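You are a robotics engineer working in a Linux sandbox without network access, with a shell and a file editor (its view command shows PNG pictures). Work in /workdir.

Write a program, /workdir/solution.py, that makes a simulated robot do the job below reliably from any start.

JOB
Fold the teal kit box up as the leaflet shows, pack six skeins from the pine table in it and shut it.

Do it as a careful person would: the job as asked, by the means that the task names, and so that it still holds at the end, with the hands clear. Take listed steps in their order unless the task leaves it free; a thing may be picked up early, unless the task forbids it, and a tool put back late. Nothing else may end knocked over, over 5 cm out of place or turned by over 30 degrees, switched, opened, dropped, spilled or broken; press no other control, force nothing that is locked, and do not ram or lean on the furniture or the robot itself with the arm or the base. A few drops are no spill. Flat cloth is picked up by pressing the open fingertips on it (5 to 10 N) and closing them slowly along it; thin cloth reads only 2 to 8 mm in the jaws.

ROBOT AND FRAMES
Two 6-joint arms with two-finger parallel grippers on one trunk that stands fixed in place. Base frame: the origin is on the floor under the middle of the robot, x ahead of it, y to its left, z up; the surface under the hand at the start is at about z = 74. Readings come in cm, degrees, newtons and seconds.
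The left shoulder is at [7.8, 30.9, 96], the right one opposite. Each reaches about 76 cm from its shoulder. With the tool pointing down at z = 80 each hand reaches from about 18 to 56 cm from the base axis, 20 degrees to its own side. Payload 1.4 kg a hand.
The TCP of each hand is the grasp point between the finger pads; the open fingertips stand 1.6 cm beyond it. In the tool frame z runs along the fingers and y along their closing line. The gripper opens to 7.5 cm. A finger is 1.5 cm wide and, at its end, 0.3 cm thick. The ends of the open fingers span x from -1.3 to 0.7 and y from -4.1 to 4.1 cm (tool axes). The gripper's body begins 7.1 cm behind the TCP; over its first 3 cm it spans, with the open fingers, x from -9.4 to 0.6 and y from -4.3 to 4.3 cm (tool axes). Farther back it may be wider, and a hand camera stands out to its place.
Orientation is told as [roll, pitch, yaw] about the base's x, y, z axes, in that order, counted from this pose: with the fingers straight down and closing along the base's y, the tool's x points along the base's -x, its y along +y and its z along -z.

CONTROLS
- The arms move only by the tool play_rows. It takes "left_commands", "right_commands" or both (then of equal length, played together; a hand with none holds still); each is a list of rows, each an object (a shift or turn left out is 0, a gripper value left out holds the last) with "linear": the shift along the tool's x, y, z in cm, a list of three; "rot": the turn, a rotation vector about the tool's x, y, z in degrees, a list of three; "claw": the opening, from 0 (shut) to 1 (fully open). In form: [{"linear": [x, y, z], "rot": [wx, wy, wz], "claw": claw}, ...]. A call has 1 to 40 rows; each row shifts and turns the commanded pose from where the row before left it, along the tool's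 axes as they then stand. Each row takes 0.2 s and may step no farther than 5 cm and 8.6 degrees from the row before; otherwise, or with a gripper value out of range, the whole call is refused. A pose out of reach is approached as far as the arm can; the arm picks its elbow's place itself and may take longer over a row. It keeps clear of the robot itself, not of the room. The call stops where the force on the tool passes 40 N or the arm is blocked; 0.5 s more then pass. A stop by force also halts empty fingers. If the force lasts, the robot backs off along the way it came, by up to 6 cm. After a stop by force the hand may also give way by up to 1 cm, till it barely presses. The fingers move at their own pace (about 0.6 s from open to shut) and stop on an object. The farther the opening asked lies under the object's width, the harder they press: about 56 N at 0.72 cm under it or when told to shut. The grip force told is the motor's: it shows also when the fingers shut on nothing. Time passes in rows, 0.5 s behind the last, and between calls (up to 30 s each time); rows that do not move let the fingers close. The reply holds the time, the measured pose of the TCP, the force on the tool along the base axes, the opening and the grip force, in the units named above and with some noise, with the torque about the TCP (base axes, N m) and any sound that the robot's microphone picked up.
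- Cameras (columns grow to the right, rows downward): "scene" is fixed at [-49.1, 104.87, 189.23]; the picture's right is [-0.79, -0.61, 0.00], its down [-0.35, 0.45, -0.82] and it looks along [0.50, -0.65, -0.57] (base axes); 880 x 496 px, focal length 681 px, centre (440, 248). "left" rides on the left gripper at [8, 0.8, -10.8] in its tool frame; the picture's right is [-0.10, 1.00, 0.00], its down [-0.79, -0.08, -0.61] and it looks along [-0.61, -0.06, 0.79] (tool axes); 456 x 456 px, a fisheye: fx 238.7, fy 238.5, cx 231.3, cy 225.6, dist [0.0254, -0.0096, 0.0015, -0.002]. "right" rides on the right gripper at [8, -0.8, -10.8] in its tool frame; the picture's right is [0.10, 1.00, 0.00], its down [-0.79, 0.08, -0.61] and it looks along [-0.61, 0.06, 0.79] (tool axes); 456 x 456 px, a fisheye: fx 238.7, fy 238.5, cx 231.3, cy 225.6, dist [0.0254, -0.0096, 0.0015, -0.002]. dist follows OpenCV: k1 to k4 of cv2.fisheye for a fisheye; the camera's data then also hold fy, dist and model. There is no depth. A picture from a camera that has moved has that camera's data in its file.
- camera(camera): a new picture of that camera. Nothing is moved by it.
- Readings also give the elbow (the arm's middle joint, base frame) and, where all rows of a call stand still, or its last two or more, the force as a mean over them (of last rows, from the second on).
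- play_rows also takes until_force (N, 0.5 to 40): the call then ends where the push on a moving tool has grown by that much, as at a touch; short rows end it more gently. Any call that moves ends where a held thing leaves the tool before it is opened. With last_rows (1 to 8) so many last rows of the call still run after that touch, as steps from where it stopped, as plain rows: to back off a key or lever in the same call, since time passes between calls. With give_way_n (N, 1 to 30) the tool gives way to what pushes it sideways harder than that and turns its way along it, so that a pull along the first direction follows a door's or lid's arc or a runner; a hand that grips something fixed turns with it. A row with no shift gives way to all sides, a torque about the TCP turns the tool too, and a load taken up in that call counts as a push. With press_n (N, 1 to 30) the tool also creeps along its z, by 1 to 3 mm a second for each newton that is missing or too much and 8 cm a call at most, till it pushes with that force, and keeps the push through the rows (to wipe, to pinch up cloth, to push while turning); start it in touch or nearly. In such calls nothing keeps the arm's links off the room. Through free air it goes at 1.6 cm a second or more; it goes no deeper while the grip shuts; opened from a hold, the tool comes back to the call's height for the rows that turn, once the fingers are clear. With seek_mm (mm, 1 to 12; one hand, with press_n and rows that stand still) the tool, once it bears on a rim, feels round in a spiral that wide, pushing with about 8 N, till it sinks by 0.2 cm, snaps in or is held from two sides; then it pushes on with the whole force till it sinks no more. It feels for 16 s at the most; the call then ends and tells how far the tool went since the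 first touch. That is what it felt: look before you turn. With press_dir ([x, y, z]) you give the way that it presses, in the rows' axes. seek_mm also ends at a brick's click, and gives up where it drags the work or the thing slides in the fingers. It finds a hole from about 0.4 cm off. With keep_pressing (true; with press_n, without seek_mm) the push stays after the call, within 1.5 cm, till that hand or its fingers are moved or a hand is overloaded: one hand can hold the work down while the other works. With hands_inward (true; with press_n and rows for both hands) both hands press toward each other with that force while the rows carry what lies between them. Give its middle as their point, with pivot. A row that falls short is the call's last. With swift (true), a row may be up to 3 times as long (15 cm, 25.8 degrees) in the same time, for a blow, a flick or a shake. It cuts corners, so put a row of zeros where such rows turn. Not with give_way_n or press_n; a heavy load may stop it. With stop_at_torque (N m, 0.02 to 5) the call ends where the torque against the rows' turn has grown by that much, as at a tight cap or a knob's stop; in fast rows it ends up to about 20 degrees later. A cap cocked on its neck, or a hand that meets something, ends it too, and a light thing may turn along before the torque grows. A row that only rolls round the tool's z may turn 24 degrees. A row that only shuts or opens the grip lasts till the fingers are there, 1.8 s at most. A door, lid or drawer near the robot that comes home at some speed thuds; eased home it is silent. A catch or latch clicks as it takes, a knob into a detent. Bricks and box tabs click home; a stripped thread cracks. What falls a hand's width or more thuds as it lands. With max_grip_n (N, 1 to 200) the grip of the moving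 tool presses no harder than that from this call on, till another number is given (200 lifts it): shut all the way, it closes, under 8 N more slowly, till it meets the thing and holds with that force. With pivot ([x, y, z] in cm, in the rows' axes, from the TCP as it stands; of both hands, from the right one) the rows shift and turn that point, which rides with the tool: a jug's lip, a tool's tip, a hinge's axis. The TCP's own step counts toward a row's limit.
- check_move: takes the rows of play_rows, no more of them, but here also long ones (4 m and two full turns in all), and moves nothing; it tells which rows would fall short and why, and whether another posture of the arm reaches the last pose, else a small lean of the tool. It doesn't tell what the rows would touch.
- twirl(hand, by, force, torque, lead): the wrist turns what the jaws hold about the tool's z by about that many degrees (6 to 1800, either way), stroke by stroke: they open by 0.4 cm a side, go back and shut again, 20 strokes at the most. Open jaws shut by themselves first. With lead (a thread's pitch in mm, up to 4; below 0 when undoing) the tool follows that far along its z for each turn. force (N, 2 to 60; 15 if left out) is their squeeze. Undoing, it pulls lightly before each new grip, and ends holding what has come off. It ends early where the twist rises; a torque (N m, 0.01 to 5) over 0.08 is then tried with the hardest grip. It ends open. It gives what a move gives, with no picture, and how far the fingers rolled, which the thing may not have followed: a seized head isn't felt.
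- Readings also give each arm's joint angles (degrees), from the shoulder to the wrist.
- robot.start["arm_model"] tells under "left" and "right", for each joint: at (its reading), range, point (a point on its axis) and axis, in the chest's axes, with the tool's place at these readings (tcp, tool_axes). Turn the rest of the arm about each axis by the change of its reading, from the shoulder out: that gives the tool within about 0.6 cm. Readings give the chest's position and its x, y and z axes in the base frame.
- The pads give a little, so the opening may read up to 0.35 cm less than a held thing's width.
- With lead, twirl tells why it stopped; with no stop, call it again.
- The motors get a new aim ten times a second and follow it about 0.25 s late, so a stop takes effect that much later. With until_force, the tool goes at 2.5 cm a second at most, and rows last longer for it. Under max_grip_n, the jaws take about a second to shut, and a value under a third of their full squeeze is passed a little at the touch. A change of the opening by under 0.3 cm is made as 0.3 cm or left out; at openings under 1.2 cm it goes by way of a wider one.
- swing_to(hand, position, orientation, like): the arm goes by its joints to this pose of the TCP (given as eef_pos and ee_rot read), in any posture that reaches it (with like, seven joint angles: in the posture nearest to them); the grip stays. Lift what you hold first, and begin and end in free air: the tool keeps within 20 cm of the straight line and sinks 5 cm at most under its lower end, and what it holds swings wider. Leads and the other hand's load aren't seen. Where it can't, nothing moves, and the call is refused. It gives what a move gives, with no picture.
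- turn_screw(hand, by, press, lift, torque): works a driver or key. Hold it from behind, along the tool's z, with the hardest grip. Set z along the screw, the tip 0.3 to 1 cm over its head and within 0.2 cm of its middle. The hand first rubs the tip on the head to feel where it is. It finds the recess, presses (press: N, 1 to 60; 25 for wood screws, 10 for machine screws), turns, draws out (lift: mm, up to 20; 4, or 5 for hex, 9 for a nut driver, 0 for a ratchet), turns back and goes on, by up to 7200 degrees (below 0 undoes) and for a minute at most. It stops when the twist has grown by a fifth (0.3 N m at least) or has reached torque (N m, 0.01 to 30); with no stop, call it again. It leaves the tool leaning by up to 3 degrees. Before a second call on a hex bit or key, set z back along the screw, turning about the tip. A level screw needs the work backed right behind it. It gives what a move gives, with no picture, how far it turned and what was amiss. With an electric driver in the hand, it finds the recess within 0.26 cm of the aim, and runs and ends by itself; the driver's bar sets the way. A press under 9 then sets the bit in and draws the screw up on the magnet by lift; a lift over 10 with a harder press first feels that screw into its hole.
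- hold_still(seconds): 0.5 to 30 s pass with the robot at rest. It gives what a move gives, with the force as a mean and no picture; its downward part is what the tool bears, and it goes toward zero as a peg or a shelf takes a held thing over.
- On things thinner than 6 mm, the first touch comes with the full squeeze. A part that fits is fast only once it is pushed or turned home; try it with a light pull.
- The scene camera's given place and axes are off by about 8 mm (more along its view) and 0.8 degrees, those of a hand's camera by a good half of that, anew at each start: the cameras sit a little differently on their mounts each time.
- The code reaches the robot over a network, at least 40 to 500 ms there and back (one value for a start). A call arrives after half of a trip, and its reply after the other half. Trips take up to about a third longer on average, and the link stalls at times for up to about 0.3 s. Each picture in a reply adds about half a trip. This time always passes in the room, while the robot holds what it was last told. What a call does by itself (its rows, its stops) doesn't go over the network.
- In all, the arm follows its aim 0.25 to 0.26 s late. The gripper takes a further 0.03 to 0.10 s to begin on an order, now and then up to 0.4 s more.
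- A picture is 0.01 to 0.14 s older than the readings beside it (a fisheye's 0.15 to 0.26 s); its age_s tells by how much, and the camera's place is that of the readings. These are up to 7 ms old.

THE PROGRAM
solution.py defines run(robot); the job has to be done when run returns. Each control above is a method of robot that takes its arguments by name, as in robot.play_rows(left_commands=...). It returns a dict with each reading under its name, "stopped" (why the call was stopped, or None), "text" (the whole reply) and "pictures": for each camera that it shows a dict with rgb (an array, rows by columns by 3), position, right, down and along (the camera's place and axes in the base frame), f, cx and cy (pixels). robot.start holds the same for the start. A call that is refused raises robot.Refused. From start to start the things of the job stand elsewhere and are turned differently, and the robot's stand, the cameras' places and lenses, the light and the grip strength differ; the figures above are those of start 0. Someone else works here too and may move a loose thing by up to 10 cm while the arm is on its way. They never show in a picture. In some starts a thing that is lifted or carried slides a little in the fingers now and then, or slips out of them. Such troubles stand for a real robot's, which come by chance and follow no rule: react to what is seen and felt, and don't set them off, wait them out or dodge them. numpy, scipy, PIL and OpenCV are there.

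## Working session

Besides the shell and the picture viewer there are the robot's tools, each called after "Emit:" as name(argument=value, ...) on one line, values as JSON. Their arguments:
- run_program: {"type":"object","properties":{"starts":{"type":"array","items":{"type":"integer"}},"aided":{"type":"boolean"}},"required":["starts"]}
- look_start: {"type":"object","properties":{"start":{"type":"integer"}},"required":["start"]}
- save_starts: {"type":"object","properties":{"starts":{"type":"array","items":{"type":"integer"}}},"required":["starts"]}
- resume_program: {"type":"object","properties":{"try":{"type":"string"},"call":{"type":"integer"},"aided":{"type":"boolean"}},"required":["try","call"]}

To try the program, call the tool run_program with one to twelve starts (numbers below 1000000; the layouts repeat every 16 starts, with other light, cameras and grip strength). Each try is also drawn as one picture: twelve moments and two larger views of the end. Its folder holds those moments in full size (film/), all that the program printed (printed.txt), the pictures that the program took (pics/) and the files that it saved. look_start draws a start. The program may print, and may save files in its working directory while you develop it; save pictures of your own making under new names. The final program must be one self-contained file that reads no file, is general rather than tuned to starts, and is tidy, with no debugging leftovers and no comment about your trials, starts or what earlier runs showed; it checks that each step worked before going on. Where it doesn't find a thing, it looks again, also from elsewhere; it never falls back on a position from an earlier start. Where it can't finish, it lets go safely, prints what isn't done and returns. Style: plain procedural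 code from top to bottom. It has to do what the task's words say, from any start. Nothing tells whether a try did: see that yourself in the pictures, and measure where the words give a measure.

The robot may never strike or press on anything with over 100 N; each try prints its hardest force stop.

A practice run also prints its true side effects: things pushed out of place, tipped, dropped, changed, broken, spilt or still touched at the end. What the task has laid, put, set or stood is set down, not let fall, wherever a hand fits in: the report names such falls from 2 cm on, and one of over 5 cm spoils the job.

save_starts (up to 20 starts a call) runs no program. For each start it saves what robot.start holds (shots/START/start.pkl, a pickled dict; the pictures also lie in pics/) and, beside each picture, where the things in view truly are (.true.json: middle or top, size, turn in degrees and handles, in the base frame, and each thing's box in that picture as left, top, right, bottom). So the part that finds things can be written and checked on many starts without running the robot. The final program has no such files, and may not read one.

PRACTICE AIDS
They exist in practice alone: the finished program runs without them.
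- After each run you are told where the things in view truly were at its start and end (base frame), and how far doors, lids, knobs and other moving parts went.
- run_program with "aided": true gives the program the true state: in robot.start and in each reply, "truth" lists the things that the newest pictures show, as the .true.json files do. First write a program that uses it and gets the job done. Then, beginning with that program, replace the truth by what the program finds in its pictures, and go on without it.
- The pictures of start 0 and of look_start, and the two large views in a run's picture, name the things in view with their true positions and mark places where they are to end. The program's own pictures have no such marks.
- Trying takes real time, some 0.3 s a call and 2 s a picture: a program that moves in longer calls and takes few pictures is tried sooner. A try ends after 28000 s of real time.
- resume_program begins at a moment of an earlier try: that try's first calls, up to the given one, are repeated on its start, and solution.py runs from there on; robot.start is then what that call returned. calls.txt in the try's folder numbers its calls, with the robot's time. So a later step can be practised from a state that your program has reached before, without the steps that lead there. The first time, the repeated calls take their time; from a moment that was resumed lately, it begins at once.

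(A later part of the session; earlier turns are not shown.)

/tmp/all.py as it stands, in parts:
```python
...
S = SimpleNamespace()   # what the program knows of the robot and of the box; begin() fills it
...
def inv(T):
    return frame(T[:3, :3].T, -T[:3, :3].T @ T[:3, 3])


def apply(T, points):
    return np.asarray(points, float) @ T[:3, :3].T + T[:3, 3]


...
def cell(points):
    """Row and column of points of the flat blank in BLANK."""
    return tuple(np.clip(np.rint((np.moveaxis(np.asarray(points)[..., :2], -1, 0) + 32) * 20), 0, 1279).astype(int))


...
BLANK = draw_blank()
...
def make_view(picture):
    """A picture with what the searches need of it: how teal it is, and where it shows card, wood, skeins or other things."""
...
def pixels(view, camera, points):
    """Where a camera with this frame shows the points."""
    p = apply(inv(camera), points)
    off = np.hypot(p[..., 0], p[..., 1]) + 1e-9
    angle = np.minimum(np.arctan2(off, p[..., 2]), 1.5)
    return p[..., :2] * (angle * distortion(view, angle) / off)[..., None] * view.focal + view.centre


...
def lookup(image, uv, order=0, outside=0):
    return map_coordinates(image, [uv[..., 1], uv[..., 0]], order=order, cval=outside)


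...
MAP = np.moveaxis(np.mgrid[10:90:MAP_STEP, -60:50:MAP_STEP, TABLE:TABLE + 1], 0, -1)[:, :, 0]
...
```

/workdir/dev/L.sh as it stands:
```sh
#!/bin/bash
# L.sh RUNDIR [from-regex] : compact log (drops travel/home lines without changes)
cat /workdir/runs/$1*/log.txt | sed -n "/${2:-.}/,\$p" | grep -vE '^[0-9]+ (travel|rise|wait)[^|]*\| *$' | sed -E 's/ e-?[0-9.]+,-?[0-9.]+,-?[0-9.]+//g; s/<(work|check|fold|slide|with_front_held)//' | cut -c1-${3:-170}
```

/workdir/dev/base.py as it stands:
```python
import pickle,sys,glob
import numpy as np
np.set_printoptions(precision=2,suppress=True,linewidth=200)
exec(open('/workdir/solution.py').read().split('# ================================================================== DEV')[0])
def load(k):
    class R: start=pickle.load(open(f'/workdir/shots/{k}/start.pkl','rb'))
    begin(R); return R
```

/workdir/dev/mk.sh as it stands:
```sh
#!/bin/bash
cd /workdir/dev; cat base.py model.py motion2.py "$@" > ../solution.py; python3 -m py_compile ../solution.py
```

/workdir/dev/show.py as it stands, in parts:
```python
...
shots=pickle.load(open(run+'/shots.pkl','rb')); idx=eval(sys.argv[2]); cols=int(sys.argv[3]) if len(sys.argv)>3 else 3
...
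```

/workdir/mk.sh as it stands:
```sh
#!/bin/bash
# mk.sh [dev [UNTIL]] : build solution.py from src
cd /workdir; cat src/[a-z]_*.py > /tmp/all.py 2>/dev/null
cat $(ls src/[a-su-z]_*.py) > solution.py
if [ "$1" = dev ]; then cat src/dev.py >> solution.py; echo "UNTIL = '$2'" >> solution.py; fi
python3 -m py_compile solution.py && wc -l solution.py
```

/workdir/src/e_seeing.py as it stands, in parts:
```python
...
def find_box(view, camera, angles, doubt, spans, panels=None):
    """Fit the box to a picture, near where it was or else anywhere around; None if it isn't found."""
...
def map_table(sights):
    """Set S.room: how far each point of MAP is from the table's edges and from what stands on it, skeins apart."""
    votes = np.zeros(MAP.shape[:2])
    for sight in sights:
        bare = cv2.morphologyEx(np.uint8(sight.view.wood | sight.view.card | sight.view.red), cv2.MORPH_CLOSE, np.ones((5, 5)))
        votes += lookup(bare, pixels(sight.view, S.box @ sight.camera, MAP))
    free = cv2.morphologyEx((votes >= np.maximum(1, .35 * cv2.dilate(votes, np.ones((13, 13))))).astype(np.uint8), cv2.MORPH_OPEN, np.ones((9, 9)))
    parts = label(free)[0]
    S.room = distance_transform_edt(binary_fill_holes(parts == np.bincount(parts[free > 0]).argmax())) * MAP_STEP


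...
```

```bash
cd /workdir && for k in 5 4; do echo == $k; dev/L.sh 072_start$k 'MARK get_ready' 150 | sed '/MARK fold_sides/q' | grep -E 'bend_side|lift|TEXT' | grep -vE 'LOOK|hold_floor' | cut -d' ' -f2- | sed -E 's/bend_side://; s/lift:[0-9]+<bend_side/lift/; s/ o(7\.[0-9]|0\.0)//g' | grep -vE '^(111[0-9]|112[0-9]|wait:603<11[12])' ; done; grep -n 'def bend_side' solution.py
```

```text
== 5
1061 R -0.04,15.34,1.51 F-0,0,-1 | 
1062 R -0.11,15.28,-0.10 F0,-0,-1 | 
lift L -0.57,4.22,-0.34 F1,-6,-23 R -0.09,13.81,-0.09 F0,-10,-2 | 
lift L -0.58,4.22,-0.33 F1,-6,-23 R -0.09,13.72,1.08 F0,-9,3 | sR=14
lift L -0.56,4.22,-0.34 F1,-5,-23 R 0.03,9.36,2.71 F0,-2,4 | sR=6
lift L -0.57,4.26,-0.36 F1,-4,-23 R 0.24,7.99,3.90 F0,1,3 | 
lift L -0.60,4.39,-0.41 F1,-1,-23 R 0.02,13.58,1.03 F-0,0,0 | 
1069 R -0.18,15.45,1.01 F-0,1,3 | sR=5
1073 R -0.25,15.48,0.52 F-0,1,1 | 
1074 R -0.30,10.28,3.66 F0,-0,1 | 
1079 R -0.44,5.45,1.05 F-0,-0,-1 | 
1085 R -0.15,12.99,8.82 F-0,1,3 | 
1061 R 0.05,15.54,1.52 F-0,-0,0 | 
1062 R -0.01,15.34,-0.08 F0,-0,-2 | 
lift L -0.60,4.00,-0.33 F1,-5,-22 R -0.02,13.82,-0.04 F0,-10,-2 | 
lift L -0.61,4.00,-0.33 F1,-5,-22 R -0.02,13.46,1.45 F0,-9,2 | sR=25
lift L -0.60,4.02,-0.33 F1,-5,-23 R 0.02,12.72,2.72 F0,-8,1 | sR=44
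lift L -0.61,4.05,-0.35 F1,-4,-23 R 0.00,11.48,3.79 F0,-5,0 | sR=65
wait:603<1067 L -0.61,4.05,-0.35 F1,-4,-23 R -0.01,11.38,3.78 F0,-5,0 | sR=66
lift L -0.61,4.20,-0.40 F1,-1,-23 R -0.20,13.70,1.22 F-0,0,1 | sR=35
1069 R 0.00,15.56,1.08 F-0,0,1 | 
1073 R -0.11,15.56,0.48 F-0,0,1 | 
1074 R -0.50,11.39,2.49 F-0,-2,2 | sR=56
1079 R -0.26,7.31,2.11 F1,-6,-6 | sR=136 feR=-3 beR=-3
1083 R -0.28,7.13,1.80 F1,-8,-11 | sR=141 feR=-11 beR=-11
1083 R -0.28,7.06,1.70 F1,-9,-13 | box 47.1,-2.3,74.1,2.0,0.0 sR=143 feR=-18 beR=-18
1083 R -0.33,6.97,1.57 F1,-9,-14 | sR=146 feR=-25 beR=-25
1083 R -0.30,6.89,1.51 F1,-9,-15 | sR=147 feR=-30 beR=-30
1083 R -0.32,6.85,1.37 F1,-10,-16 | sR=150 feR=-38 beR=-38
1083 R -0.31,6.71,1.17 F1,-10,-16 | sR=154 feR=-55 beR=-55
wait:603<1084 L -0.61,4.23,-0.41 F1,-1,-23 R -0.31,6.59,0.93 F1,-9,-15 | sR=160 feR=-76 beR=-76
1085 R -0.03,12.97,9.10 F0,0,0 | sR=95 feR=-42
  TEXT ['stopped in row 4 (right hand): the force on the tool passed its limit at 40 N (the readings are from after the stop); the commanded pose is 
1061 L -0.06,15.48,1.65 F-0,-0,-1 | 
1062 L -0.12,15.31,-0.14 F0,-0,-2 | 
lift L 0.01,14.00,-0.08 F0,-10,-2 R -0.45,4.14,-0.18 F1,-6,-21 | 
lift L 0.04,13.91,1.08 F-0,-10,4 R -0.45,4.16,-0.19 F1,-6,-21 | sL=15
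lift L 0.82,8.26,3.42 F-0,-1,3 R -0.45,4.15,-0.19 F1,-6,-21 | sL=5
lift L 0.87,7.97,4.20 F-0,0,2 R -0.45,4.18,-0.20 F1,-4,-21 | 
lift L 0.09,13.65,1.14 F-0,0,-0 R -0.47,4.31,-0.26 F1,-1,-22 | 
1069 L 0.02,15.48,1.20 F-0,0,0 | 
1073 L 0.18,15.39,0.74 F-0,1,1 | 
1074 L 0.40,10.18,3.99 F0,-0,1 | sL=4
1079 L -0.38,5.87,1.38 F-0,-0,-1 | 
1083 L -0.64,6.23,0.30 F0,-1,-3 | 
1085 L -0.03,12.97,9.07 F0,0,-0 | 
1061 L -0.15,15.36,1.67 F0,0,-1 | 
1062 L -0.18,15.15,-0.14 F0,0,-1 | 
lift L -0.01,13.94,-0.12 F0,-10,-2 R -0.61,4.24,-0.18 F1,-6,-21 | 
lift L 0.03,13.64,1.40 F-0,-10,2 R -0.62,4.24,-0.19 F1,-6,-21 | sL=24
lift L 0.03,13.13,2.41 F-0,-8,2 R -0.62,4.25,-0.20 F1,-6,-21 | sL=38
lift L 0.05,11.74,3.69 F0,-6,1 R -0.61,4.28,-0.20 F1,-5,-21 | sL=63
wait:603<1067 L 0.03,11.54,3.73 F0,-6,1 R -0.61,4.28,-0.20 F1,-5,-21 | sL=65
lift L -0.16,13.78,1.24 F-0,-0,-0 R -0.60,4.40,-0.24 F1,-1,-22 | sL=33
1069 L 0.14,15.50,1.24 F-0,-0,1 | 
1073 L 0.07,15.44,0.62 F-0,1,1 | 
1074 L 0.00,11.56,2.67 F-1,-2,3 | sL=57
1079 L -0.06,7.34,2.16 F0,-7,-8 | sL=137 beL=-4 feL=-4
1083 L -0.09,7.19,1.88 F1,-9,-14 | sL=142 beL=-14 feL=-14
1083 L -0.10,7.10,1.74 F1,-10,-16 | sL=144 beL=-21 feL=-21
1083 L -0.11,6.98,1.59 F1,-10,-17 | sL=147 beL=-28 feL=-28
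1083 L -0.15,6.95,1.55 F1,-10,-19 | sL=149 beL=-35 feL=-35
1083 L -0.13,6.84,1.29 F1,-10,-18 | sL=154 beL=-52 feL=-52
wait:603<1084 L -0.13,6.69,1.05 F1,-9,-17 R -0.60,4.43,-0.24 F1,-2,-22 | box 40.0,-4.0,74.1,0.0,0.0 sL=160 beL=-76 feL=-76
1085 L -0.08,12.97,8.95 F-0,1,2 | sL=95 feL=-42
== 4
1061 R -0.12,15.48,1.36 F0,0,-0 | 
1062 R -0.21,15.45,-0.15 F-0,-0,-2 | 
lift L -0.18,3.83,-0.52 F2,-5,-21 R 0.01,14.07,-0.09 F-0,-10,-2 | 
lift L -0.18,3.83,-0.52 F2,-5,-21 R 0.02,13.98,0.92 F0,-10,3 | sR=13
lift L -0.18,3.86,-0.51 F2,-5,-21 R 1.51,9.30,3.00 F-0,-4,0 | sR=7
lift L -0.19,3.91,-0.54 F2,-3,-21 R 1.58,7.44,4.46 F-0,-0,-1 | 
lift L -0.20,4.12,-0.56 F2,-0,-22 R -0.14,13.67,1.11 F0,1,1 | 
1069 R -0.03,15.51,1.16 F0,1,1 | 
1073 R -0.15,15.62,0.57 F-0,0,-0 | 
1074 R 0.99,10.28,4.17 F-0,-1,1 | sR=9
1079 R 0.20,6.35,1.73 F-0,-2,-2 | 
1083 R -0.16,6.92,0.24 F-0,-2,-3 | 
1085 R -0.10,13.09,9.00 F0,0,2 | 
1061 R -0.22,15.52,1.43 F0,0,1 | 
1062 R -0.22,15.46,-0.15 F-0,-0,-2 | 
lift L -0.26,3.87,-0.51 F2,-5,-21 R -0.00,13.94,-0.07 F-0,-10,-2 | 
lift L -0.26,3.87,-0.52 F2,-5,-21 R -0.04,13.54,1.24 F0,-10,3 | sR=27
lift L -0.29,3.94,-0.53 F2,-5,-21 R 0.01,12.52,2.65 F0,-8,0 | box 41.5,-5.2,74.1,-28.0,0.0 sR=49
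lift L -0.26,3.97,-0.52 F2,-4,-22 R 0.14,10.52,3.40 F1,-4,3 | sR=77
wait:603<1067 L -0.27,3.96,-0.52 F2,-4,-21 R 0.15,10.46,3.40 F1,-3,3 | sR=78
lift L -0.32,4.17,-0.56 F2,-0,-22 R -0.24,13.85,1.21 F0,0,-0 | sR=42
1069 R -0.01,15.58,1.27 F0,0,0 | 
1073 R -0.06,15.56,0.54 F0,0,0 | 
1074 R 0.39,11.23,3.00 F-0,-2,1 | sR=65
1079 R 0.07,7.12,2.22 F-0,-7,-8 | sR=139 beR=-8 feR=-8
1083 R 0.09,6.98,1.86 F-0,-10,-14 | sR=145 beR=-21 feR=-21
1083 R 0.10,6.85,1.63 F-0,-9,-15 | sR=149 beR=-35 feR=-35
1083 R 0.11,6.68,1.30 F-0,-9,-16 | sR=157 beR=-62 feR=-62
wait:603<1084 L -0.31,4.18,-0.57 F2,-0,-22 R 0.10,6.60,1.17 F-0,-8,-14 | sR=159 beR=-74 feR=-74
1085 R 0.02,12.97,9.01 F0,0,0 | sR=94 beR=-41
1061 L -0.17,15.45,1.70 F-0,-0,-0 | 
1062 L -0.16,15.35,-0.10 F0,-0,-1 | 
lift L -0.02,13.91,-0.06 F0,-10,-3 R -0.48,4.13,-0.17 F0,-6,-21 | 
lift L -0.00,13.88,0.99 F-0,-10,4 R -0.48,4.14,-0.17 F0,-6,-21 | sL=12
lift L 0.88,8.20,3.49 F-0,-1,3 R -0.48,4.12,-0.18 F0,-5,-21 | sL=1
lift L 0.89,8.08,4.27 F-0,0,1 R -0.48,4.16,-0.18 F0,-4,-21 | 
lift L -0.00,13.68,1.20 F-0,0,0 R -0.45,4.26,-0.26 F0,-0,-21 | 
1069 L 0.04,15.62,1.02 F-0,-0,0 | 
1073 L 0.32,15.54,0.70 F-0,-1,-0 | 
1074 L 0.29,10.23,3.69 F-0,-0,1 | 
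1079 L -0.36,5.82,1.28 F-0,0,-0 | 
1085 L -0.06,12.96,8.97 F0,0,0 | 
1061 L 0.16,15.30,1.49 F-0,-0,-1 | 
1062 L 0.04,15.24,-0.11 F0,-0,-3 | 
lift L 0.15,13.97,-0.06 F0,-10,-3 R -0.63,4.20,-0.19 F0,-5,-21 | sR=89
lift L 0.16,13.90,1.11 F-0,-10,4 R -0.63,4.20,-0.19 F0,-5,-21 | sL=15
lift L 0.17,13.42,2.40 F-0,-9,2 R -0.62,4.22,-0.19 F0,-5,-21 | sL=32
lift L 0.16,12.47,3.54 F-0,-7,-0 R -0.61,4.24,-0.19 F0,-4,-21 | sL=52
lift L -0.12,14.03,1.20 F0,-0,-1 R -0.59,4.37,-0.25 F0,-1,-21 | sL=27
1069 L -0.10,15.78,0.98 F-0,-0,1 | 
1073 L 0.22,15.54,0.77 F-0,-0,-0 | 
1074 L -0.06,11.80,2.47 F-0,-3,2 | sL=50
1079 L -0.13,7.65,1.94 F1,-8,-8 | sL=137 beL=-4 feL=-4
1083 L -0.20,7.54,1.65 F1,-10,-14 | sL=140 beL=-11 feL=-11
1083 L -0.21,7.44,1.56 F2,-10,-15 | sL=143 beL=-18 feL=-18
1083 L -0.23,7.39,1.45 F2,-11,-16 | sL=145 beL=-24 feL=-24
1083 L -0.22,7.37,1.40 F2,-11,-17 | sL=146 beL=-27 feL=-27
1083 L -0.22,7.30,1.36 F2,-11,-17 | sL=147 beL=-29 feL=-29
1083 L -0.23,7.29,1.31 F2,-11,-18 | beL=-31 feL=-31
wait:603<1084 L -0.20,7.05,0.96 F2,-10,-16 R -0.59,4.40,-0.25 F0,-1,-22 | sL=158 beL=-71 feL=-71
1085 L -0.14,12.97,9.01 F0,0,0 | sL=93 feL=-37
1042:def bend_side(s):
```

```bash
cd /workdir && grep -B7 -A3 'TEXT.*40 N' runs/072_start5/log.txt | cut -c1-190; echo; grep -B9 -A8 'TEXT.*40 N' runs/072_start6/log.txt | cut -c1-190; for k in 1 2 3 4 5 6; do grep INSIDE runs/072_start$k/log.txt | tail -1 | cut -c1-260; done
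```

```text
199 travel:576<inspect:768 R -0.04,7.97,18.05 e-0.0,-0.0,0.0 F0,-0,-1 o7.5 | 
   LOOK#33 R inspect:769<check True 40.0,-4.1,-0.4 true 40.0,-4.0,74.2,0.0,0.0 fit 185/0.79/0.01/0.14
201 travel:576<home:618 R -8.06,22.94,19.10 e-0.3,-0.0,0.1 F0,0,-0 o7.5 | 
203 travel:576<hold_floor:1035 R -0.09,4.02,11.08 e-0.1,0.0,0.1 F-0,-0,-0 o2.7 | 
   LOOK#34 R confirm_place:987<hold_floor True 39.8,-4.2,-0.6 true 40.0,-4.0,74.2,0.0,0.0 fit 83/0.52/0.04/0.13
205 hold_floor:1037<bend_side R -0.37,4.07,4.06 e-0.4,0.1,0.1 F-0,1,1 o0.0 | 
206 hold_floor:1038<bend_side R -0.33,4.04,0.39 e-0.3,0.0,0.5 F1,-1,-22 o0.0 | box 40.0,-4.0,74.1,0.0,0.0 
   TEXT ['stopped in row 4 (right hand): the force on the tool passed its limit at 40 N (the readings are from after the stop); the commanded pose is now the measured one']
   BACKOFF Mishap('stopped in row 4 (right hand): the force on the tool passed its limit at 40 N (the readings are from after the stop); the commanded pose is now the measured one')
207 rise:610<back_off:823 L -8.58,31.28,19.01 e-0.1,0.1,-0.0 F0,-0,1 o7.5 | 
208 rise:610<back_off:823 R -0.38,3.59,0.64 e-0.0,-0.4,0.2 F0,1,-0 o1.2 | sR=88

694 travel:576<find_skeins:790 R 0.40,23.53,18.97 e-0.2,0.1,-0.0 F0,-0,1 o7.5 | 
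696 travel:576<home:618 R -2.39,27.59,19.02 e0.0,0.1,0.0 F-0,-0,1 o7.5 | 
   SKEINS 30.0,20.3 31.5,-27.9 33.9,28.6
698 travel:576<take_skein:899 L -0.63,28.01,8.36 e-0.1,-0.1,0.1 F0,0,-2 o7.4 | 
   GRASP 33.9,28.5,74.0 7.5,17.2,0.0
700 travel:576<grasp_skein:886 L -0.77,28.01,8.22 e-0.2,-0.0,-0.1 F0,-0,0 o7.4 | 
701 grasp_skein:887<take_skein L -0.84,27.98,4.22 e-0.3,-0.1,-0.1 F0,-0,0 o7.4 | 
702 settle:588<grasp_skein:888 L -0.73,28.04,4.09 e-0.2,0.0,-0.2 F-0,0,1 o7.4 | 
703 grasp_skein:889<take_skein L -0.54,28.02,1.97 e-0.0,-0.0,0.7 F2,-0,-9 o7.4 | 
   TEXT ['stopped in row 2 (left hand): the force on the tool passed its limit at 40 N (the readings are from after the stop); the commanded pose is now the measured one']
   BACKOFF Mishap('stopped in row 2 (left hand): the force on the tool passed its limit at 40 N (the readings are from after the stop); the commanded pose is now the measured one')
704 rise:610<back_off:823 L -0.38,28.07,1.94 e0.2,0.0,-0.0 F-0,0,0 o7.4 | 
705 rise:610<back_off:823 R -2.37,27.70,18.98 e0.0,0.1,-0.0 F-0,-0,1 o7.5 | 
706 rise:610<back_off:825 R -2.38,27.70,18.98 e0.0,0.1,-0.0 F-0,-0,1 o7.5 | 
707 travel:576<home:618 R -2.43,27.51,18.93 e-0.0,0.0,-0.1 F-0,-0,2 o7.5 | 
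709 rise:610<back_off:825 L -0.65,28.21,16.94 e-0.1,0.2,-0.1 F-0,-0,1 o7.4 | 
710 travel:576<home:618 L -2.92,26.59,18.83 e-0.2,0.1,-0.2 F0,-0,2 o7.4 | 
712 travel:576<inspect:768 L -0.38,7.97,17.92 e-0.3,-0.0,-0.1 F-0,0,1 o7.4 | 
   INSIDE -2.6,5.9,0.1 -2.4,0.1,0.0 -2.3,-6.0,-0.0 2.6,5.9,0.1 2.9,-0.4,0.0 3.0,-6.2,-0.1 true -2.5,0.1,0.2,0.0 -2.8,5.9,0.2,0.0 2.5,6.1,0.2,0.0 2.9,-6.1,0.2,0.0 2.7,-0.2,0.2,0.0 -2.4,-5.9,0.2,0.0
   INSIDE -2.6,-6.0,-0.2 -1.9,-0.1,-0.1 -2.4,6.0,-0.1 3.0,-5.9,-0.1 3.0,-0.1,-0.1 2.7,6.1,-0.1 true -2.4,5.8,0.2,0.0 2.9,-0.3,0.2,0.0 2.7,5.9,0.2,0.0 2.8,-5.9,0.2,0.0 -2.7,-6.1,0.2,0.0 -1.9,-0.3,0.2,0.0
   INSIDE -2.4,5.9,0.1 -2.6,0.1,0.2 -2.1,-5.6,0.2 2.8,5.8,0.2 2.7,-0.1,0.2 2.7,-5.9,0.2 true -2.7,0.1,0.2,0.0 -2.1,-5.5,0.2,0.0 -2.5,6.0,0.2,0.0 2.6,5.9,0.2,0.0 2.8,-5.9,0.2,0.0 2.7,-0.1,0.2,0.0
   INSIDE -2.9,5.8,-0.3 -2.3,-0.1,-0.2 -2.5,-6.0,-0.3 2.6,5.6,-0.2 2.8,-0.4,-0.2 3.0,-6.2,-0.3 true -2.4,-0.0,0.2,0.0 -3.0,5.8,0.2,0.0 2.4,5.7,0.2,0.0 3.0,-5.8,0.2,0.0 2.7,-0.2,0.2,0.0 -2.5,-5.7,0.2,0.0
   INSIDE -2.4,-6.0,-0.1 -2.5,-0.1,-0.2 -3.4,5.9,-0.3 2.8,-6.4,-0.1 2.7,-0.0,-0.2 1.9,6.0,-0.3 true -3.4,5.7,0.2,0.0 -2.4,-5.9,0.2,0.0 2.6,-0.1,0.2,0.0 2.7,-6.3,0.2,0.0 1.8,5.8,0.2,0.0 -2.4,-0.1,0.2,0.0
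   INSIDE -2.8,6.0,0.3 -2.2,0.2,0.3 -2.4,-5.7,0.3 2.8,5.9,0.4 2.9,-0.1,0.3 2.8,-5.9,0.3 true -2.3,0.3,0.2,0.0 2.7,6.0,0.2,0.0 -2.9,6.1,0.2,0.0 2.8,-5.8,0.2,0.0 2.9,0.0,0.2,0.0 -2.5,-5.6,0.2,0.0
```

```bash
cd /workdir && cat dev/show.py | head -40; python3 - <<'EOF'
import pickle,sys
sys.path.insert(0,'dev')
sh=pickle.load(open('runs/072_start6/shots.pkl','rb'))
for k,s in enumerate(sh):
    if 695<s['call']<760 or s['call']<125: print(k,s['call'],s['s'],s['at'], [tuple(round(v,1) for v in p[:2]) for p in s['skeins']])
EOF
```

```text
# show.py RUN "idx list" [cols] [scale] [overlay 0/1] -> tmp/v.png
exec(open('/workdir/dev/base.py').read())
run=glob.glob(f'/workdir/runs/{sys.argv[1]}*')[0]
shots=pickle.load(open(run+'/shots.pkl','rb')); idx=eval(sys.argv[2]); cols=int(sys.argv[3]) if len(sys.argv)>3 else 3
sc=float(sys.argv[4]) if len(sys.argv)>4 else 1; ov=len(sys.argv)>5 and sys.argv[5]!='0'
ims=[]
for i in idx:
    d=shots[i]; im=cv2.resize(np.ascontiguousarray(d['pic']['rgb']),None,fx=sc,fy=sc,interpolation=cv2.INTER_CUBIC)
    if ov:
        v=make_view(d['pic']); box=d.get('after',d['box']); e=expected_edges(v,inv(box)@d['camera'],d['ang'] if sys.argv[5]=='2' else d.get('angles_after',d['angles']))
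        for p in e.uv: cv2.circle(im,tuple(np.rint((p+.5)*sc-.5).astype(int)),1,(255,255,0),-1)
    cv2.putText(im,f"{i%len(shots)} {d['at'][:30]}",(3,14),0,.45,(255,255,255),1); ims.append(im)
while len(ims)%cols: ims.append(ims[0]*0)
cv2.imwrite('/workdir/tmp/v.png',np.vstack([np.hstack(ims[k:k+cols]) for k in range(0,len(ims),cols)])[...,::-1])
0 6 1 calibrate:717<get_ready [(61.5, 10.8), (39.5, -28.5), (29.8, 15.1), (31.6, -27.8), (42.7, 17.7), (47.1, -33.2)]
1 8 1 calibrate:717<get_ready [(61.5, 10.8), (39.5, -28.5), (29.8, 15.1), (31.6, -27.8), (42.7, 17.7), (47.1, -33.2)]
2 10 1 calibrate:717<get_ready [(61.5, 10.8), (39.5, -28.5), (29.8, 15.1), (31.6, -27.8), (42.7, 17.7), (47.1, -33.2)]
3 14 1 calibrate:717<get_ready [(61.5, 10.8), (39.5, -28.5), (29.8, 15.1), (31.6, -27.8), (42.7, 17.7), (47.1, -33.2)]
4 16 1 calibrate:717<get_ready [(61.5, 10.8), (39.5, -28.5), (29.8, 15.1), (31.6, -27.8), (42.7, 17.7), (47.1, -33.2)]
5 18 1 calibrate:717<get_ready [(61.5, 10.8), (39.5, -28.5), (29.8, 15.1), (31.6, -27.8), (42.7, 17.7), (47.1, -33.2)]
6 20 1 calibrate:717<get_ready [(61.5, 10.8), (39.5, -28.5), (29.8, 15.1), (31.6, -27.8), (42.7, 17.7), (47.1, -33.2)]
7 24 -1 calibrate:717<get_ready [(61.5, 10.8), (39.5, -28.5), (29.8, 15.1), (31.6, -27.8), (42.7, 17.7), (47.1, -33.2)]
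8 26 -1 calibrate:717<get_ready [(61.5, 10.8), (39.5, -28.5), (29.8, 15.1), (31.6, -27.8), (42.7, 17.7), (47.1, -33.2)]
9 28 -1 calibrate:717<get_ready [(61.5, 10.8), (39.5, -28.5), (29.8, 15.1), (31.6, -27.8), (42.7, 17.7), (47.1, -33.2)]
10 32 -1 calibrate:717<get_ready [(61.5, 10.8), (39.5, -28.5), (29.8, 15.1), (31.6, -27.8), (42.7, 17.7), (47.1, -33.2)]
11 34 -1 calibrate:717<get_ready [(61.5, 10.8), (39.5, -28.5), (29.8, 15.1), (31.6, -27.8), (42.7, 17.7), (47.1, -33.2)]
12 36 -1 calibrate:717<get_ready [(61.5, 10.8), (39.5, -28.5), (29.8, 15.1), (31.6, -27.8), (42.7, 17.7), (47.1, -33.2)]
13 38 -1 calibrate:717<get_ready [(61.5, 10.8), (39.5, -28.5), (29.8, 15.1), (31.6, -27.8), (42.7, 17.7), (47.1, -33.2)]
14 52 1 find_skeins:791<find_skeins [(61.5, 10.8), (39.5, -28.5), (29.8, 15.1), (31.6, -27.8), (42.7, 17.7), (47.1, -33.2)]
15 56 -1 find_skeins:791<find_skeins [(61.5, 10.8), (39.5, -28.5), (29.8, 15.1), (31.6, -27.8), (42.7, 17.7), (47.1, -33.2)]
16 60 1 find_skeins:791<find_skeins [(61.5, 10.8), (39.5, -28.5), (29.8, 15.1), (31.6, -27.8), (42.7, 17.7), (47.1, -33.2)]
17 64 -1 find_skeins:791<find_skeins [(61.5, 10.8), (39.5, -28.5), (29.8, 15.1), (31.6, -27.8), (42.7, 17.7), (47.1, -33.2)]
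18 68 1 take_skein:900<clear [(61.5, 10.8), (39.5, -28.5), (29.8, 15.1), (31.6, -27.8), (42.7, 17.7), (47.1, -33.2)]
19 81 1 take_skein:900<clear [(30.0, 19.9), (39.5, -28.5), (42.7, 17.7), (31.6, -27.8), (47.1, -33.2), (61.5, 10.8)]
20 94 1 take_skein:900<clear [(30.0, 19.9), (37.2, 20.0), (31.6, -27.8), (47.1, -33.2), (39.5, -28.5), (61.5, 10.8)]
21 107 1 find_skeins:791<find_skeins [(30.0, 19.9), (37.2, 20.0), (33.9, 28.3), (31.6, -27.8), (47.1, -33.2), (39.5, -28.5)]
22 111 -1 find_skeins:791<find_skeins [(30.0, 19.9), (37.2, 20.0), (33.9, 28.3), (31.6, -27.8), (47.1, -33.2), (39.5, -28.5)]
23 115 1 find_skeins:791<find_skeins [(30.0, 19.9), (37.2, 20.0), (33.9, 28.3), (31.6, -27.8), (47.1, -33.2), (39.5, -28.5)]
24 119 -1 find_skeins:791<find_skeins [(30.0, 19.9), (37.2, 20.0), (33.9, 28.3), (31.6, -27.8), (47.1, -33.2), (39.5, -28.5)]
25 123 1 look:749<confirm_place [(30.0, 19.9), (37.2, 20.0), (33.9, 28.3), (31.6, -27.8), (47.1, -33.2), (39.5, -28.5)]
94 699 1 take_skein:900<pack [(30.0, 19.9), (37.2, 6.3), (33.9, 28.3), (37.4, -5.5), (37.4, 0.3), (31.6, -27.8)]
95 713 1 look:749<inspect [(30.0, 19.9), (37.2, 6.3), (33.9, 28.3), (37.4, -5.5), (37.4, 0.3), (31.6, -27.8)]
96 715 1 packed_skeins:804<packed_skeins [(30.0, 19.9), (37.2, 6.3), (33.9, 28.3), (37.4, -5.5), (37.4, 0.3), (31.6, -27.8)]
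97 717 1 packed_skeins:804<packed_skeins [(30.0, 19.9), (37.2, 6.3), (33.9, 28.3), (37.4, -5.5), (37.4, 0.3), (31.6, -27.8)]
98 721 1 find_skeins:791<find_skeins [(30.0, 19.9), (37.2, 6.3), (33.9, 28.3), (37.4, -5.5), (37.4, 0.3), (31.6, -27.8)]
99 725 -1 find_skeins:791<find_skeins [(30.0, 19.9), (37.2, 6.3), (33.9, 28.3), (37.4, -5.5), (37.4, 0.3), (31.6, -27.8)]
100 729 1 take_skein:900<pack [(30.0, 19.9), (37.2, 6.3), (33.9, 28.3), (37.4, -5.5), (37.4, 0.3), (31.6, -27.8)]
101 743 1 look:749<inspect [(30.0, 19.9), (37.2, 6.4), (31.7, 6.2), (37.3, -5.4), (37.4, 0.4), (31.6, -27.8)]
102 745 1 packed_skeins:804<packed_skeins [(30.0, 19.9), (37.2, 6.4), (31.7, 6.2), (37.3, -5.4), (37.4, 0.4), (31.6, -27.8)]
103 747 1 packed_skeins:804<packed_skeins [(30.0, 19.9), (37.2, 6.4), (31.7, 6.2), (37.3, -5.4), (37.4, 0.4), (31.6, -27.8)]
104 751 1 find_skeins:791<find_skeins [(30.0, 19.9), (37.2, 6.4), (31.7, 6.2), (37.3, -5.4), (37.4, 0.4), (31.6, -27.8)]
105 755 -1 find_skeins:791<find_skeins [(30.0, 19.9), (37.2, 6.4), (31.7, 6.2), (37.3, -5.4), (37.4, 0.4), (31.6, -27.8)]
106 759 -1 take_skein:900<pack [(30.0, 19.9), (37.2, 6.4), (31.7, 6.2), (37.3, -5.4), (37.4, 0.4), (31.6, -27.8)]
```

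```bash
cd /workdir
python3 dev/show.py 072_start6 "[94,100,21]" 3 1
```

```text
(no output)
```

View /workdir/tmp/v.png

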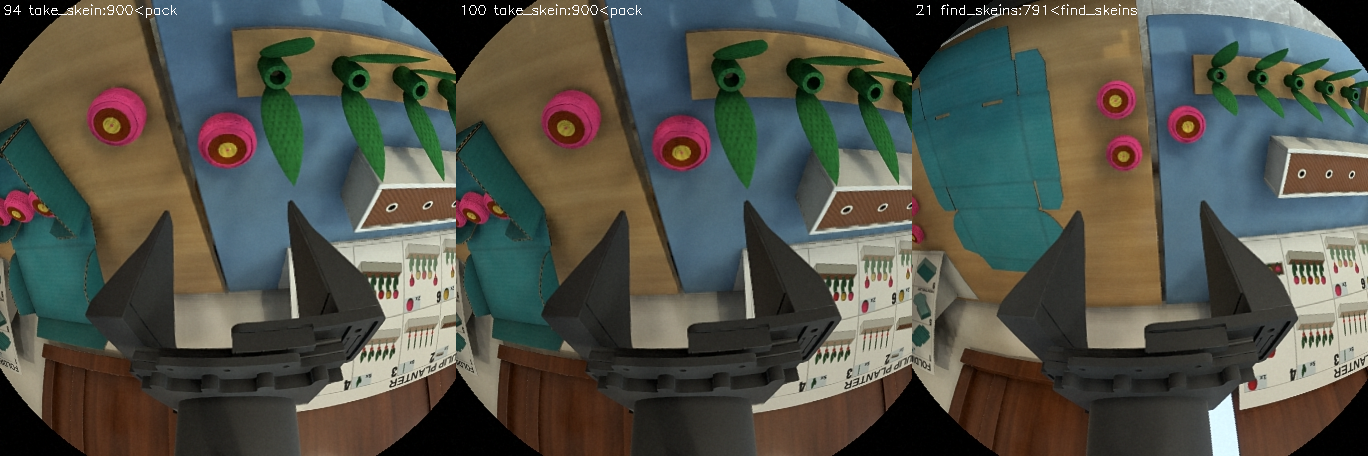

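```bash
cd /workdir && cat src/t_map2.py; cat dev/base.py; cat x/maps.py; ls runs | tail -60 | tr '\n' ' '
```

```text
import pickle,sys,time
exec(''.join(open(f'/workdir/src/{f}').read() for f in ('a_geometry.py','b_card.py','c_vision.py','d_motion.py','e_seeing.py')))
np.set_printoptions(linewidth=200,suppress=True)
ims=[]
for k in (0,2,5,10,13,14):
    st=pickle.load(open(f'/workdir/shots/{k}/start.pkl','rb'))
    S.arm={s:arm_model(st,s) for s in HAND}; S.straight={s:chain(s,np.array([0,0,90,0,90,0.])) for s in HAND}
    S.hand={s:SimpleNamespace(offset=np.zeros(6),shift=np.zeros(3),mount=np.eye(4),way=np.zeros(6),goal=SimpleNamespace(gap=7.5)) for s in HAND}
    S.box=MIDDLE; S.angles={}
    d=pickle.load(open(f'/workdir/runs/054_start{k}/shots.pkl','rb'))['shots']; sights={1:[],-1:[]}; t=time.time()
    for s in HAND:
        for i in (0,8,7,4,11,3,2):
            sh=d[i+14*(s<0)]; S.reply=sh['r']; S.hand[s].way=sh['slack']/np.array([.2,.65,.45,.3,.33,.3])
            view=make_view(sh['pic']); view.mount=inv(read_pose(S.reply,s))@view.pose
            fit=find_box(view,view.pose,(.01,.01,2,4),(30,20,12,8,5,3,2.5,2.5))
            if fit: sights[s].append(SimpleNamespace(view=view,camera=fit.camera,joints=true_joints(s)))
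    w=fit_hands(sights); map_table(sights[1]+sights[-1])
    print(k,[len(v) for v in sights.values()],round(w,2),S.box[:2,3].round(2),round(heading_of(S.box),2),d[0]['tbox'],round(time.time()-t,1))
    T={tuple(t['centre'][:2]) for sh in d for t in sh['truth'] if t['name']=='skein'}; T=np.array(list(T))
    x,y,_,a,_=d[0]['tbox']; G=on_table(x,y,a)@inv(S.box)
    for o in sights[1]+sights[-1]:
        P=[apply(G,p)[:2] for p in loose_skeins(o.view,S.box@o.camera)]
        print('    ',[(int(np.linalg.norm(T-p,axis=1).argmin()),float(np.linalg.norm(T-p,axis=1).min().round(2))) for p in P])
    im=cv2.applyColorMap(np.uint8(np.clip(S.room*25+(S.room>0)*60,0,255))[::-1,::-1],cv2.COLORMAP_JET)
    for y in (25,0,-25): cv2.line(im,(int((50-y)*4),0),(int((50-y)*4),400),(255,255,255),1)
    for x in (25,50): cv2.line(im,(0,int((90-x)*4)),(500,int((90-x)*4)),(255,255,255),1)
    ims.append(im)
cv2.imwrite('/workdir/tmp/v.png',np.vstack([np.hstack(ims[i:i+3]) for i in (0,3)]))
import pickle,sys,glob
import numpy as np
np.set_printoptions(precision=2,suppress=True,linewidth=200)
exec(open('/workdir/solution.py').read().split('# ================================================================== DEV')[0])
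def load(k):
    class R: start=pickle.load(open(f'/workdir/shots/{k}/start.pkl','rb'))
    begin(R); return R
exec(open('/workdir/dev/base.py').read())
ims=[]
for k in range(16):
    st=pickle.load(open(f'shots/{k}/start.pkl','rb')); acc=np.zeros(MAP.shape[:2]+(3,)); 
    for h in ('left','right'):
        p=st['pictures'][h]; v=make_view(p); uv=pixels(v,v.pose,MAP)
        rgb=np.dstack([lookup(p['rgb'][...,c],uv) for c in range(3)])
        m=(MAP[...,1]>0) if h=='left' else (MAP[...,1]<=0)
        acc[m]=rgb[m]
    im=np.ascontiguousarray(acc[::-1,::-1].astype(np.uint8))
    for x in (30,40,50,60,70): cv2.line(im,(0,int((90-x)*4)),(440,int((90-x)*4)),(255,255,255),1)
    for y in (-40,-20,0,20,40): cv2.line(im,(int((50-y)*4),0),(int((50-y)*4),320),(255,255,255),1)
    cv2.putText(im,str(k),(5,25),0,.9,(255,255,0),2); ims.append(cv2.resize(im,None,fx=.85,fy=.85,interpolation=cv2.INTER_AREA))
cv2.imwrite('tmp/v.png',np.vstack([np.hstack(ims[k:k+4]) for k in range(0,16,4)])[...,::-1])
033_start7 034_start7 035_start7 036_start7 037_start7 038_start7 039_start7 040_start7 041_start7 042_start7 043_start7 044_start7 045_start7 046_start7 047_start7 048_start7 049_start7 050_start7 051_start7 052_start7 053_start7 054_start0 054_start10 054_start13 054_start14 054_start2 054_start5 055_start0 055_start3 056_start0 057_start0 058_start7 059_start0 059_start3 060_start0 060_start3 061_start0 061_start3 062_start0 062_start3 063_start0 064_start0 065_start0 066_start0 067_start0 068_start0 069_start1 069_start2 069_start3 069_start4 069_start5 069_start6 070_start4 071_start4 072_start1 072_start2 072_start3 072_start4 072_start5 072_start6 
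```

```bash
cd /workdir && python3 - <<'EOF'
import re
p='src/e_seeing.py'; t=open(p).read()
old=t[t.index("    votes = np.zeros(MAP.shape[:2])\n"):t.index("    free = cv2.morphologyEx((votes")]
new='''    votes = cv2.dilate(np.uint8(BLANK[cell(apply(inv(S.box), MAP))] >= 0), np.ones((7, 7))) * 4.
    for sight in sights:
        bare = cv2.morphologyEx(np.uint8(sight.view.wood | sight.view.red), cv2.MORPH_CLOSE, np.ones((5, 5)))
        votes += lookup(bare, pixels(sight.view, S.box @ sight.camera, MAP))
'''
open(p,'w').write(t.replace(old,new))
EOF
./mk.sh dev; cat > x/maps2.py <<'EOF'
exec(open('/workdir/dev/base.py').read())
ims=[]
for run in sorted(glob.glob('runs/'+sys.argv[1]+'*')):
    k=int(run.split('start')[1]); load(k%16); shots=[d for d in pickle.load(open(run+'/shots.pkl','rb')) if d['at'].startswith('calib')][-14:]
    b=shots[0]['tbox']; st=pickle.load(open(run+'/state_get_ready.pkl','rb'))[1]; B=st['box']; sights=[]
    for d in shots:
        S.box=B; view=make_view(d['pic']); fit=find_box(view,d['camera'],{},(.01,.01,2,4),(30,20,12,8,5,3,2.5,2.5))
        if fit: sights.append(SimpleNamespace(view=view,camera=fit.camera))
    S.box=B; map_table(sights)
    acc=np.zeros(MAP.shape[:2]+(3,))
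    for d,o in ((shots[6],sights[6]),(shots[-1],sights[-1])):
        uv=pixels(o.view,B@o.camera,MAP); m=(MAP[...,1]*d['s']>=0); acc[m]=np.dstack([lookup(d['pic']['rgb'][...,c],uv) for c in range(3)])[m]
    im=acc.astype(np.uint8)
    for lv,c in ((.1,(255,255,255)),(3.2,(0,255,0))): cv2.drawContours(im,cv2.findContours(np.uint8(S.room>lv),cv2.RETR_LIST,cv2.CHAIN_APPROX_NONE)[0],-1,c,1)
    im=np.ascontiguousarray(im[::-1,::-1])
    for y in (25,0,-25): cv2.line(im,(int((50-y)*4),300),(int((50-y)*4),320),(255,255,255),1)
    for x in (25,50): cv2.line(im,(0,int((90-x)*4)),(20,int((90-x)*4)),(255,255,255),1)
    cv2.putText(im,f'{k} n{len(sights)}',(5,25),0,.7,(255,255,0),2); ims.append(im)
while len(ims)%3: ims.append(ims[0]*0)
cv2.imwrite('tmp/v.png',np.vstack([np.hstack(ims[k:k+3]) for k in range(0,len(ims),3)])[...,::-1])
EOF
python3 x/maps2.py 072
```

```text
1771 solution.py
```

View /workdir/tmp/v.png

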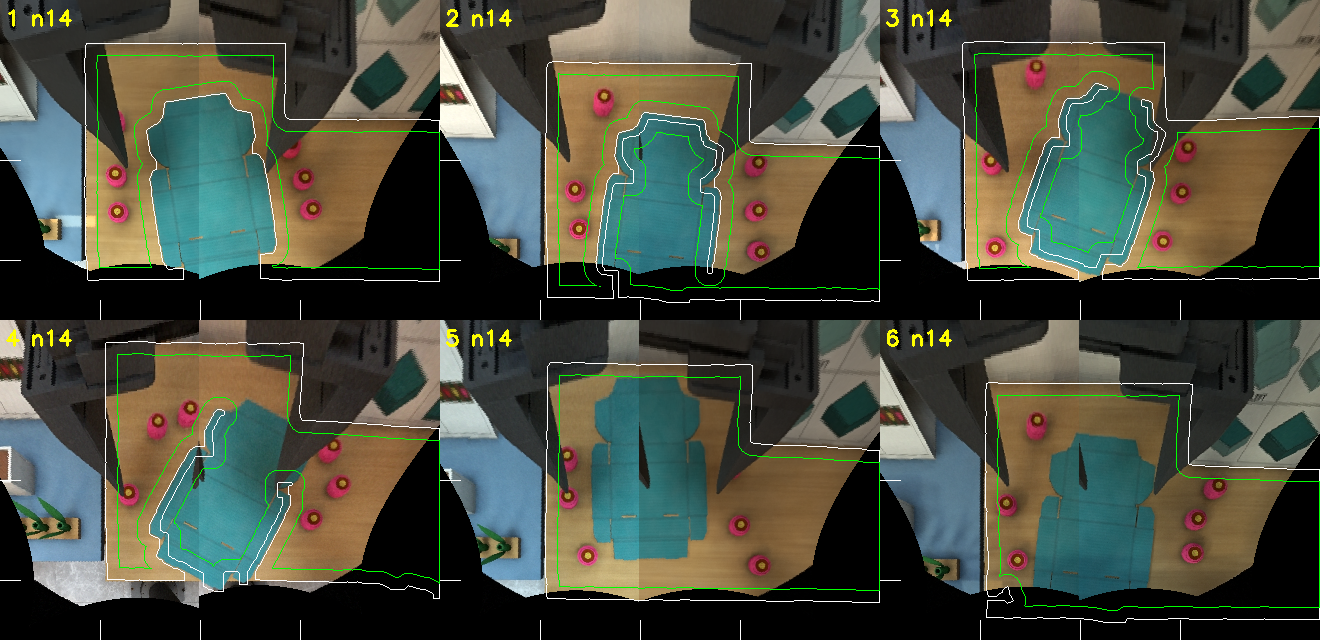

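```bash
cd /workdir && python3 - <<'EOF'
p='src/e_seeing.py'; t=open(p).read()
a=t.index("    votes = cv2.dilate(np.uint8(BLANK"); b=t.index("    S.room = distance")
new='''    votes = np.zeros(MAP.shape[:2])
    for sight in sights:
        bare = cv2.morphologyEx(np.uint8(sight.view.wood | sight.view.red), cv2.MORPH_CLOSE, np.ones((5, 5)))
        votes += lookup(bare, pixels(sight.view, S.box @ sight.camera, MAP))
    blank = cv2.dilate(np.uint8(BLANK[cell(apply(inv(S.box), MAP))] >= 0), np.ones((7, 7)))
    free = cv2.morphologyEx(blank | (votes >= np.maximum(1, .35 * cv2.dilate(votes, np.ones((13, 13))))), cv2.MORPH_OPEN, np.ones((9, 9)))
    parts = label(free)[0]
'''
open(p,'w').write(t[:a]+new+t[b:])
EOF
./mk.sh dev; python3 x/maps2.py 072
```

```text
1772 solution.py
```

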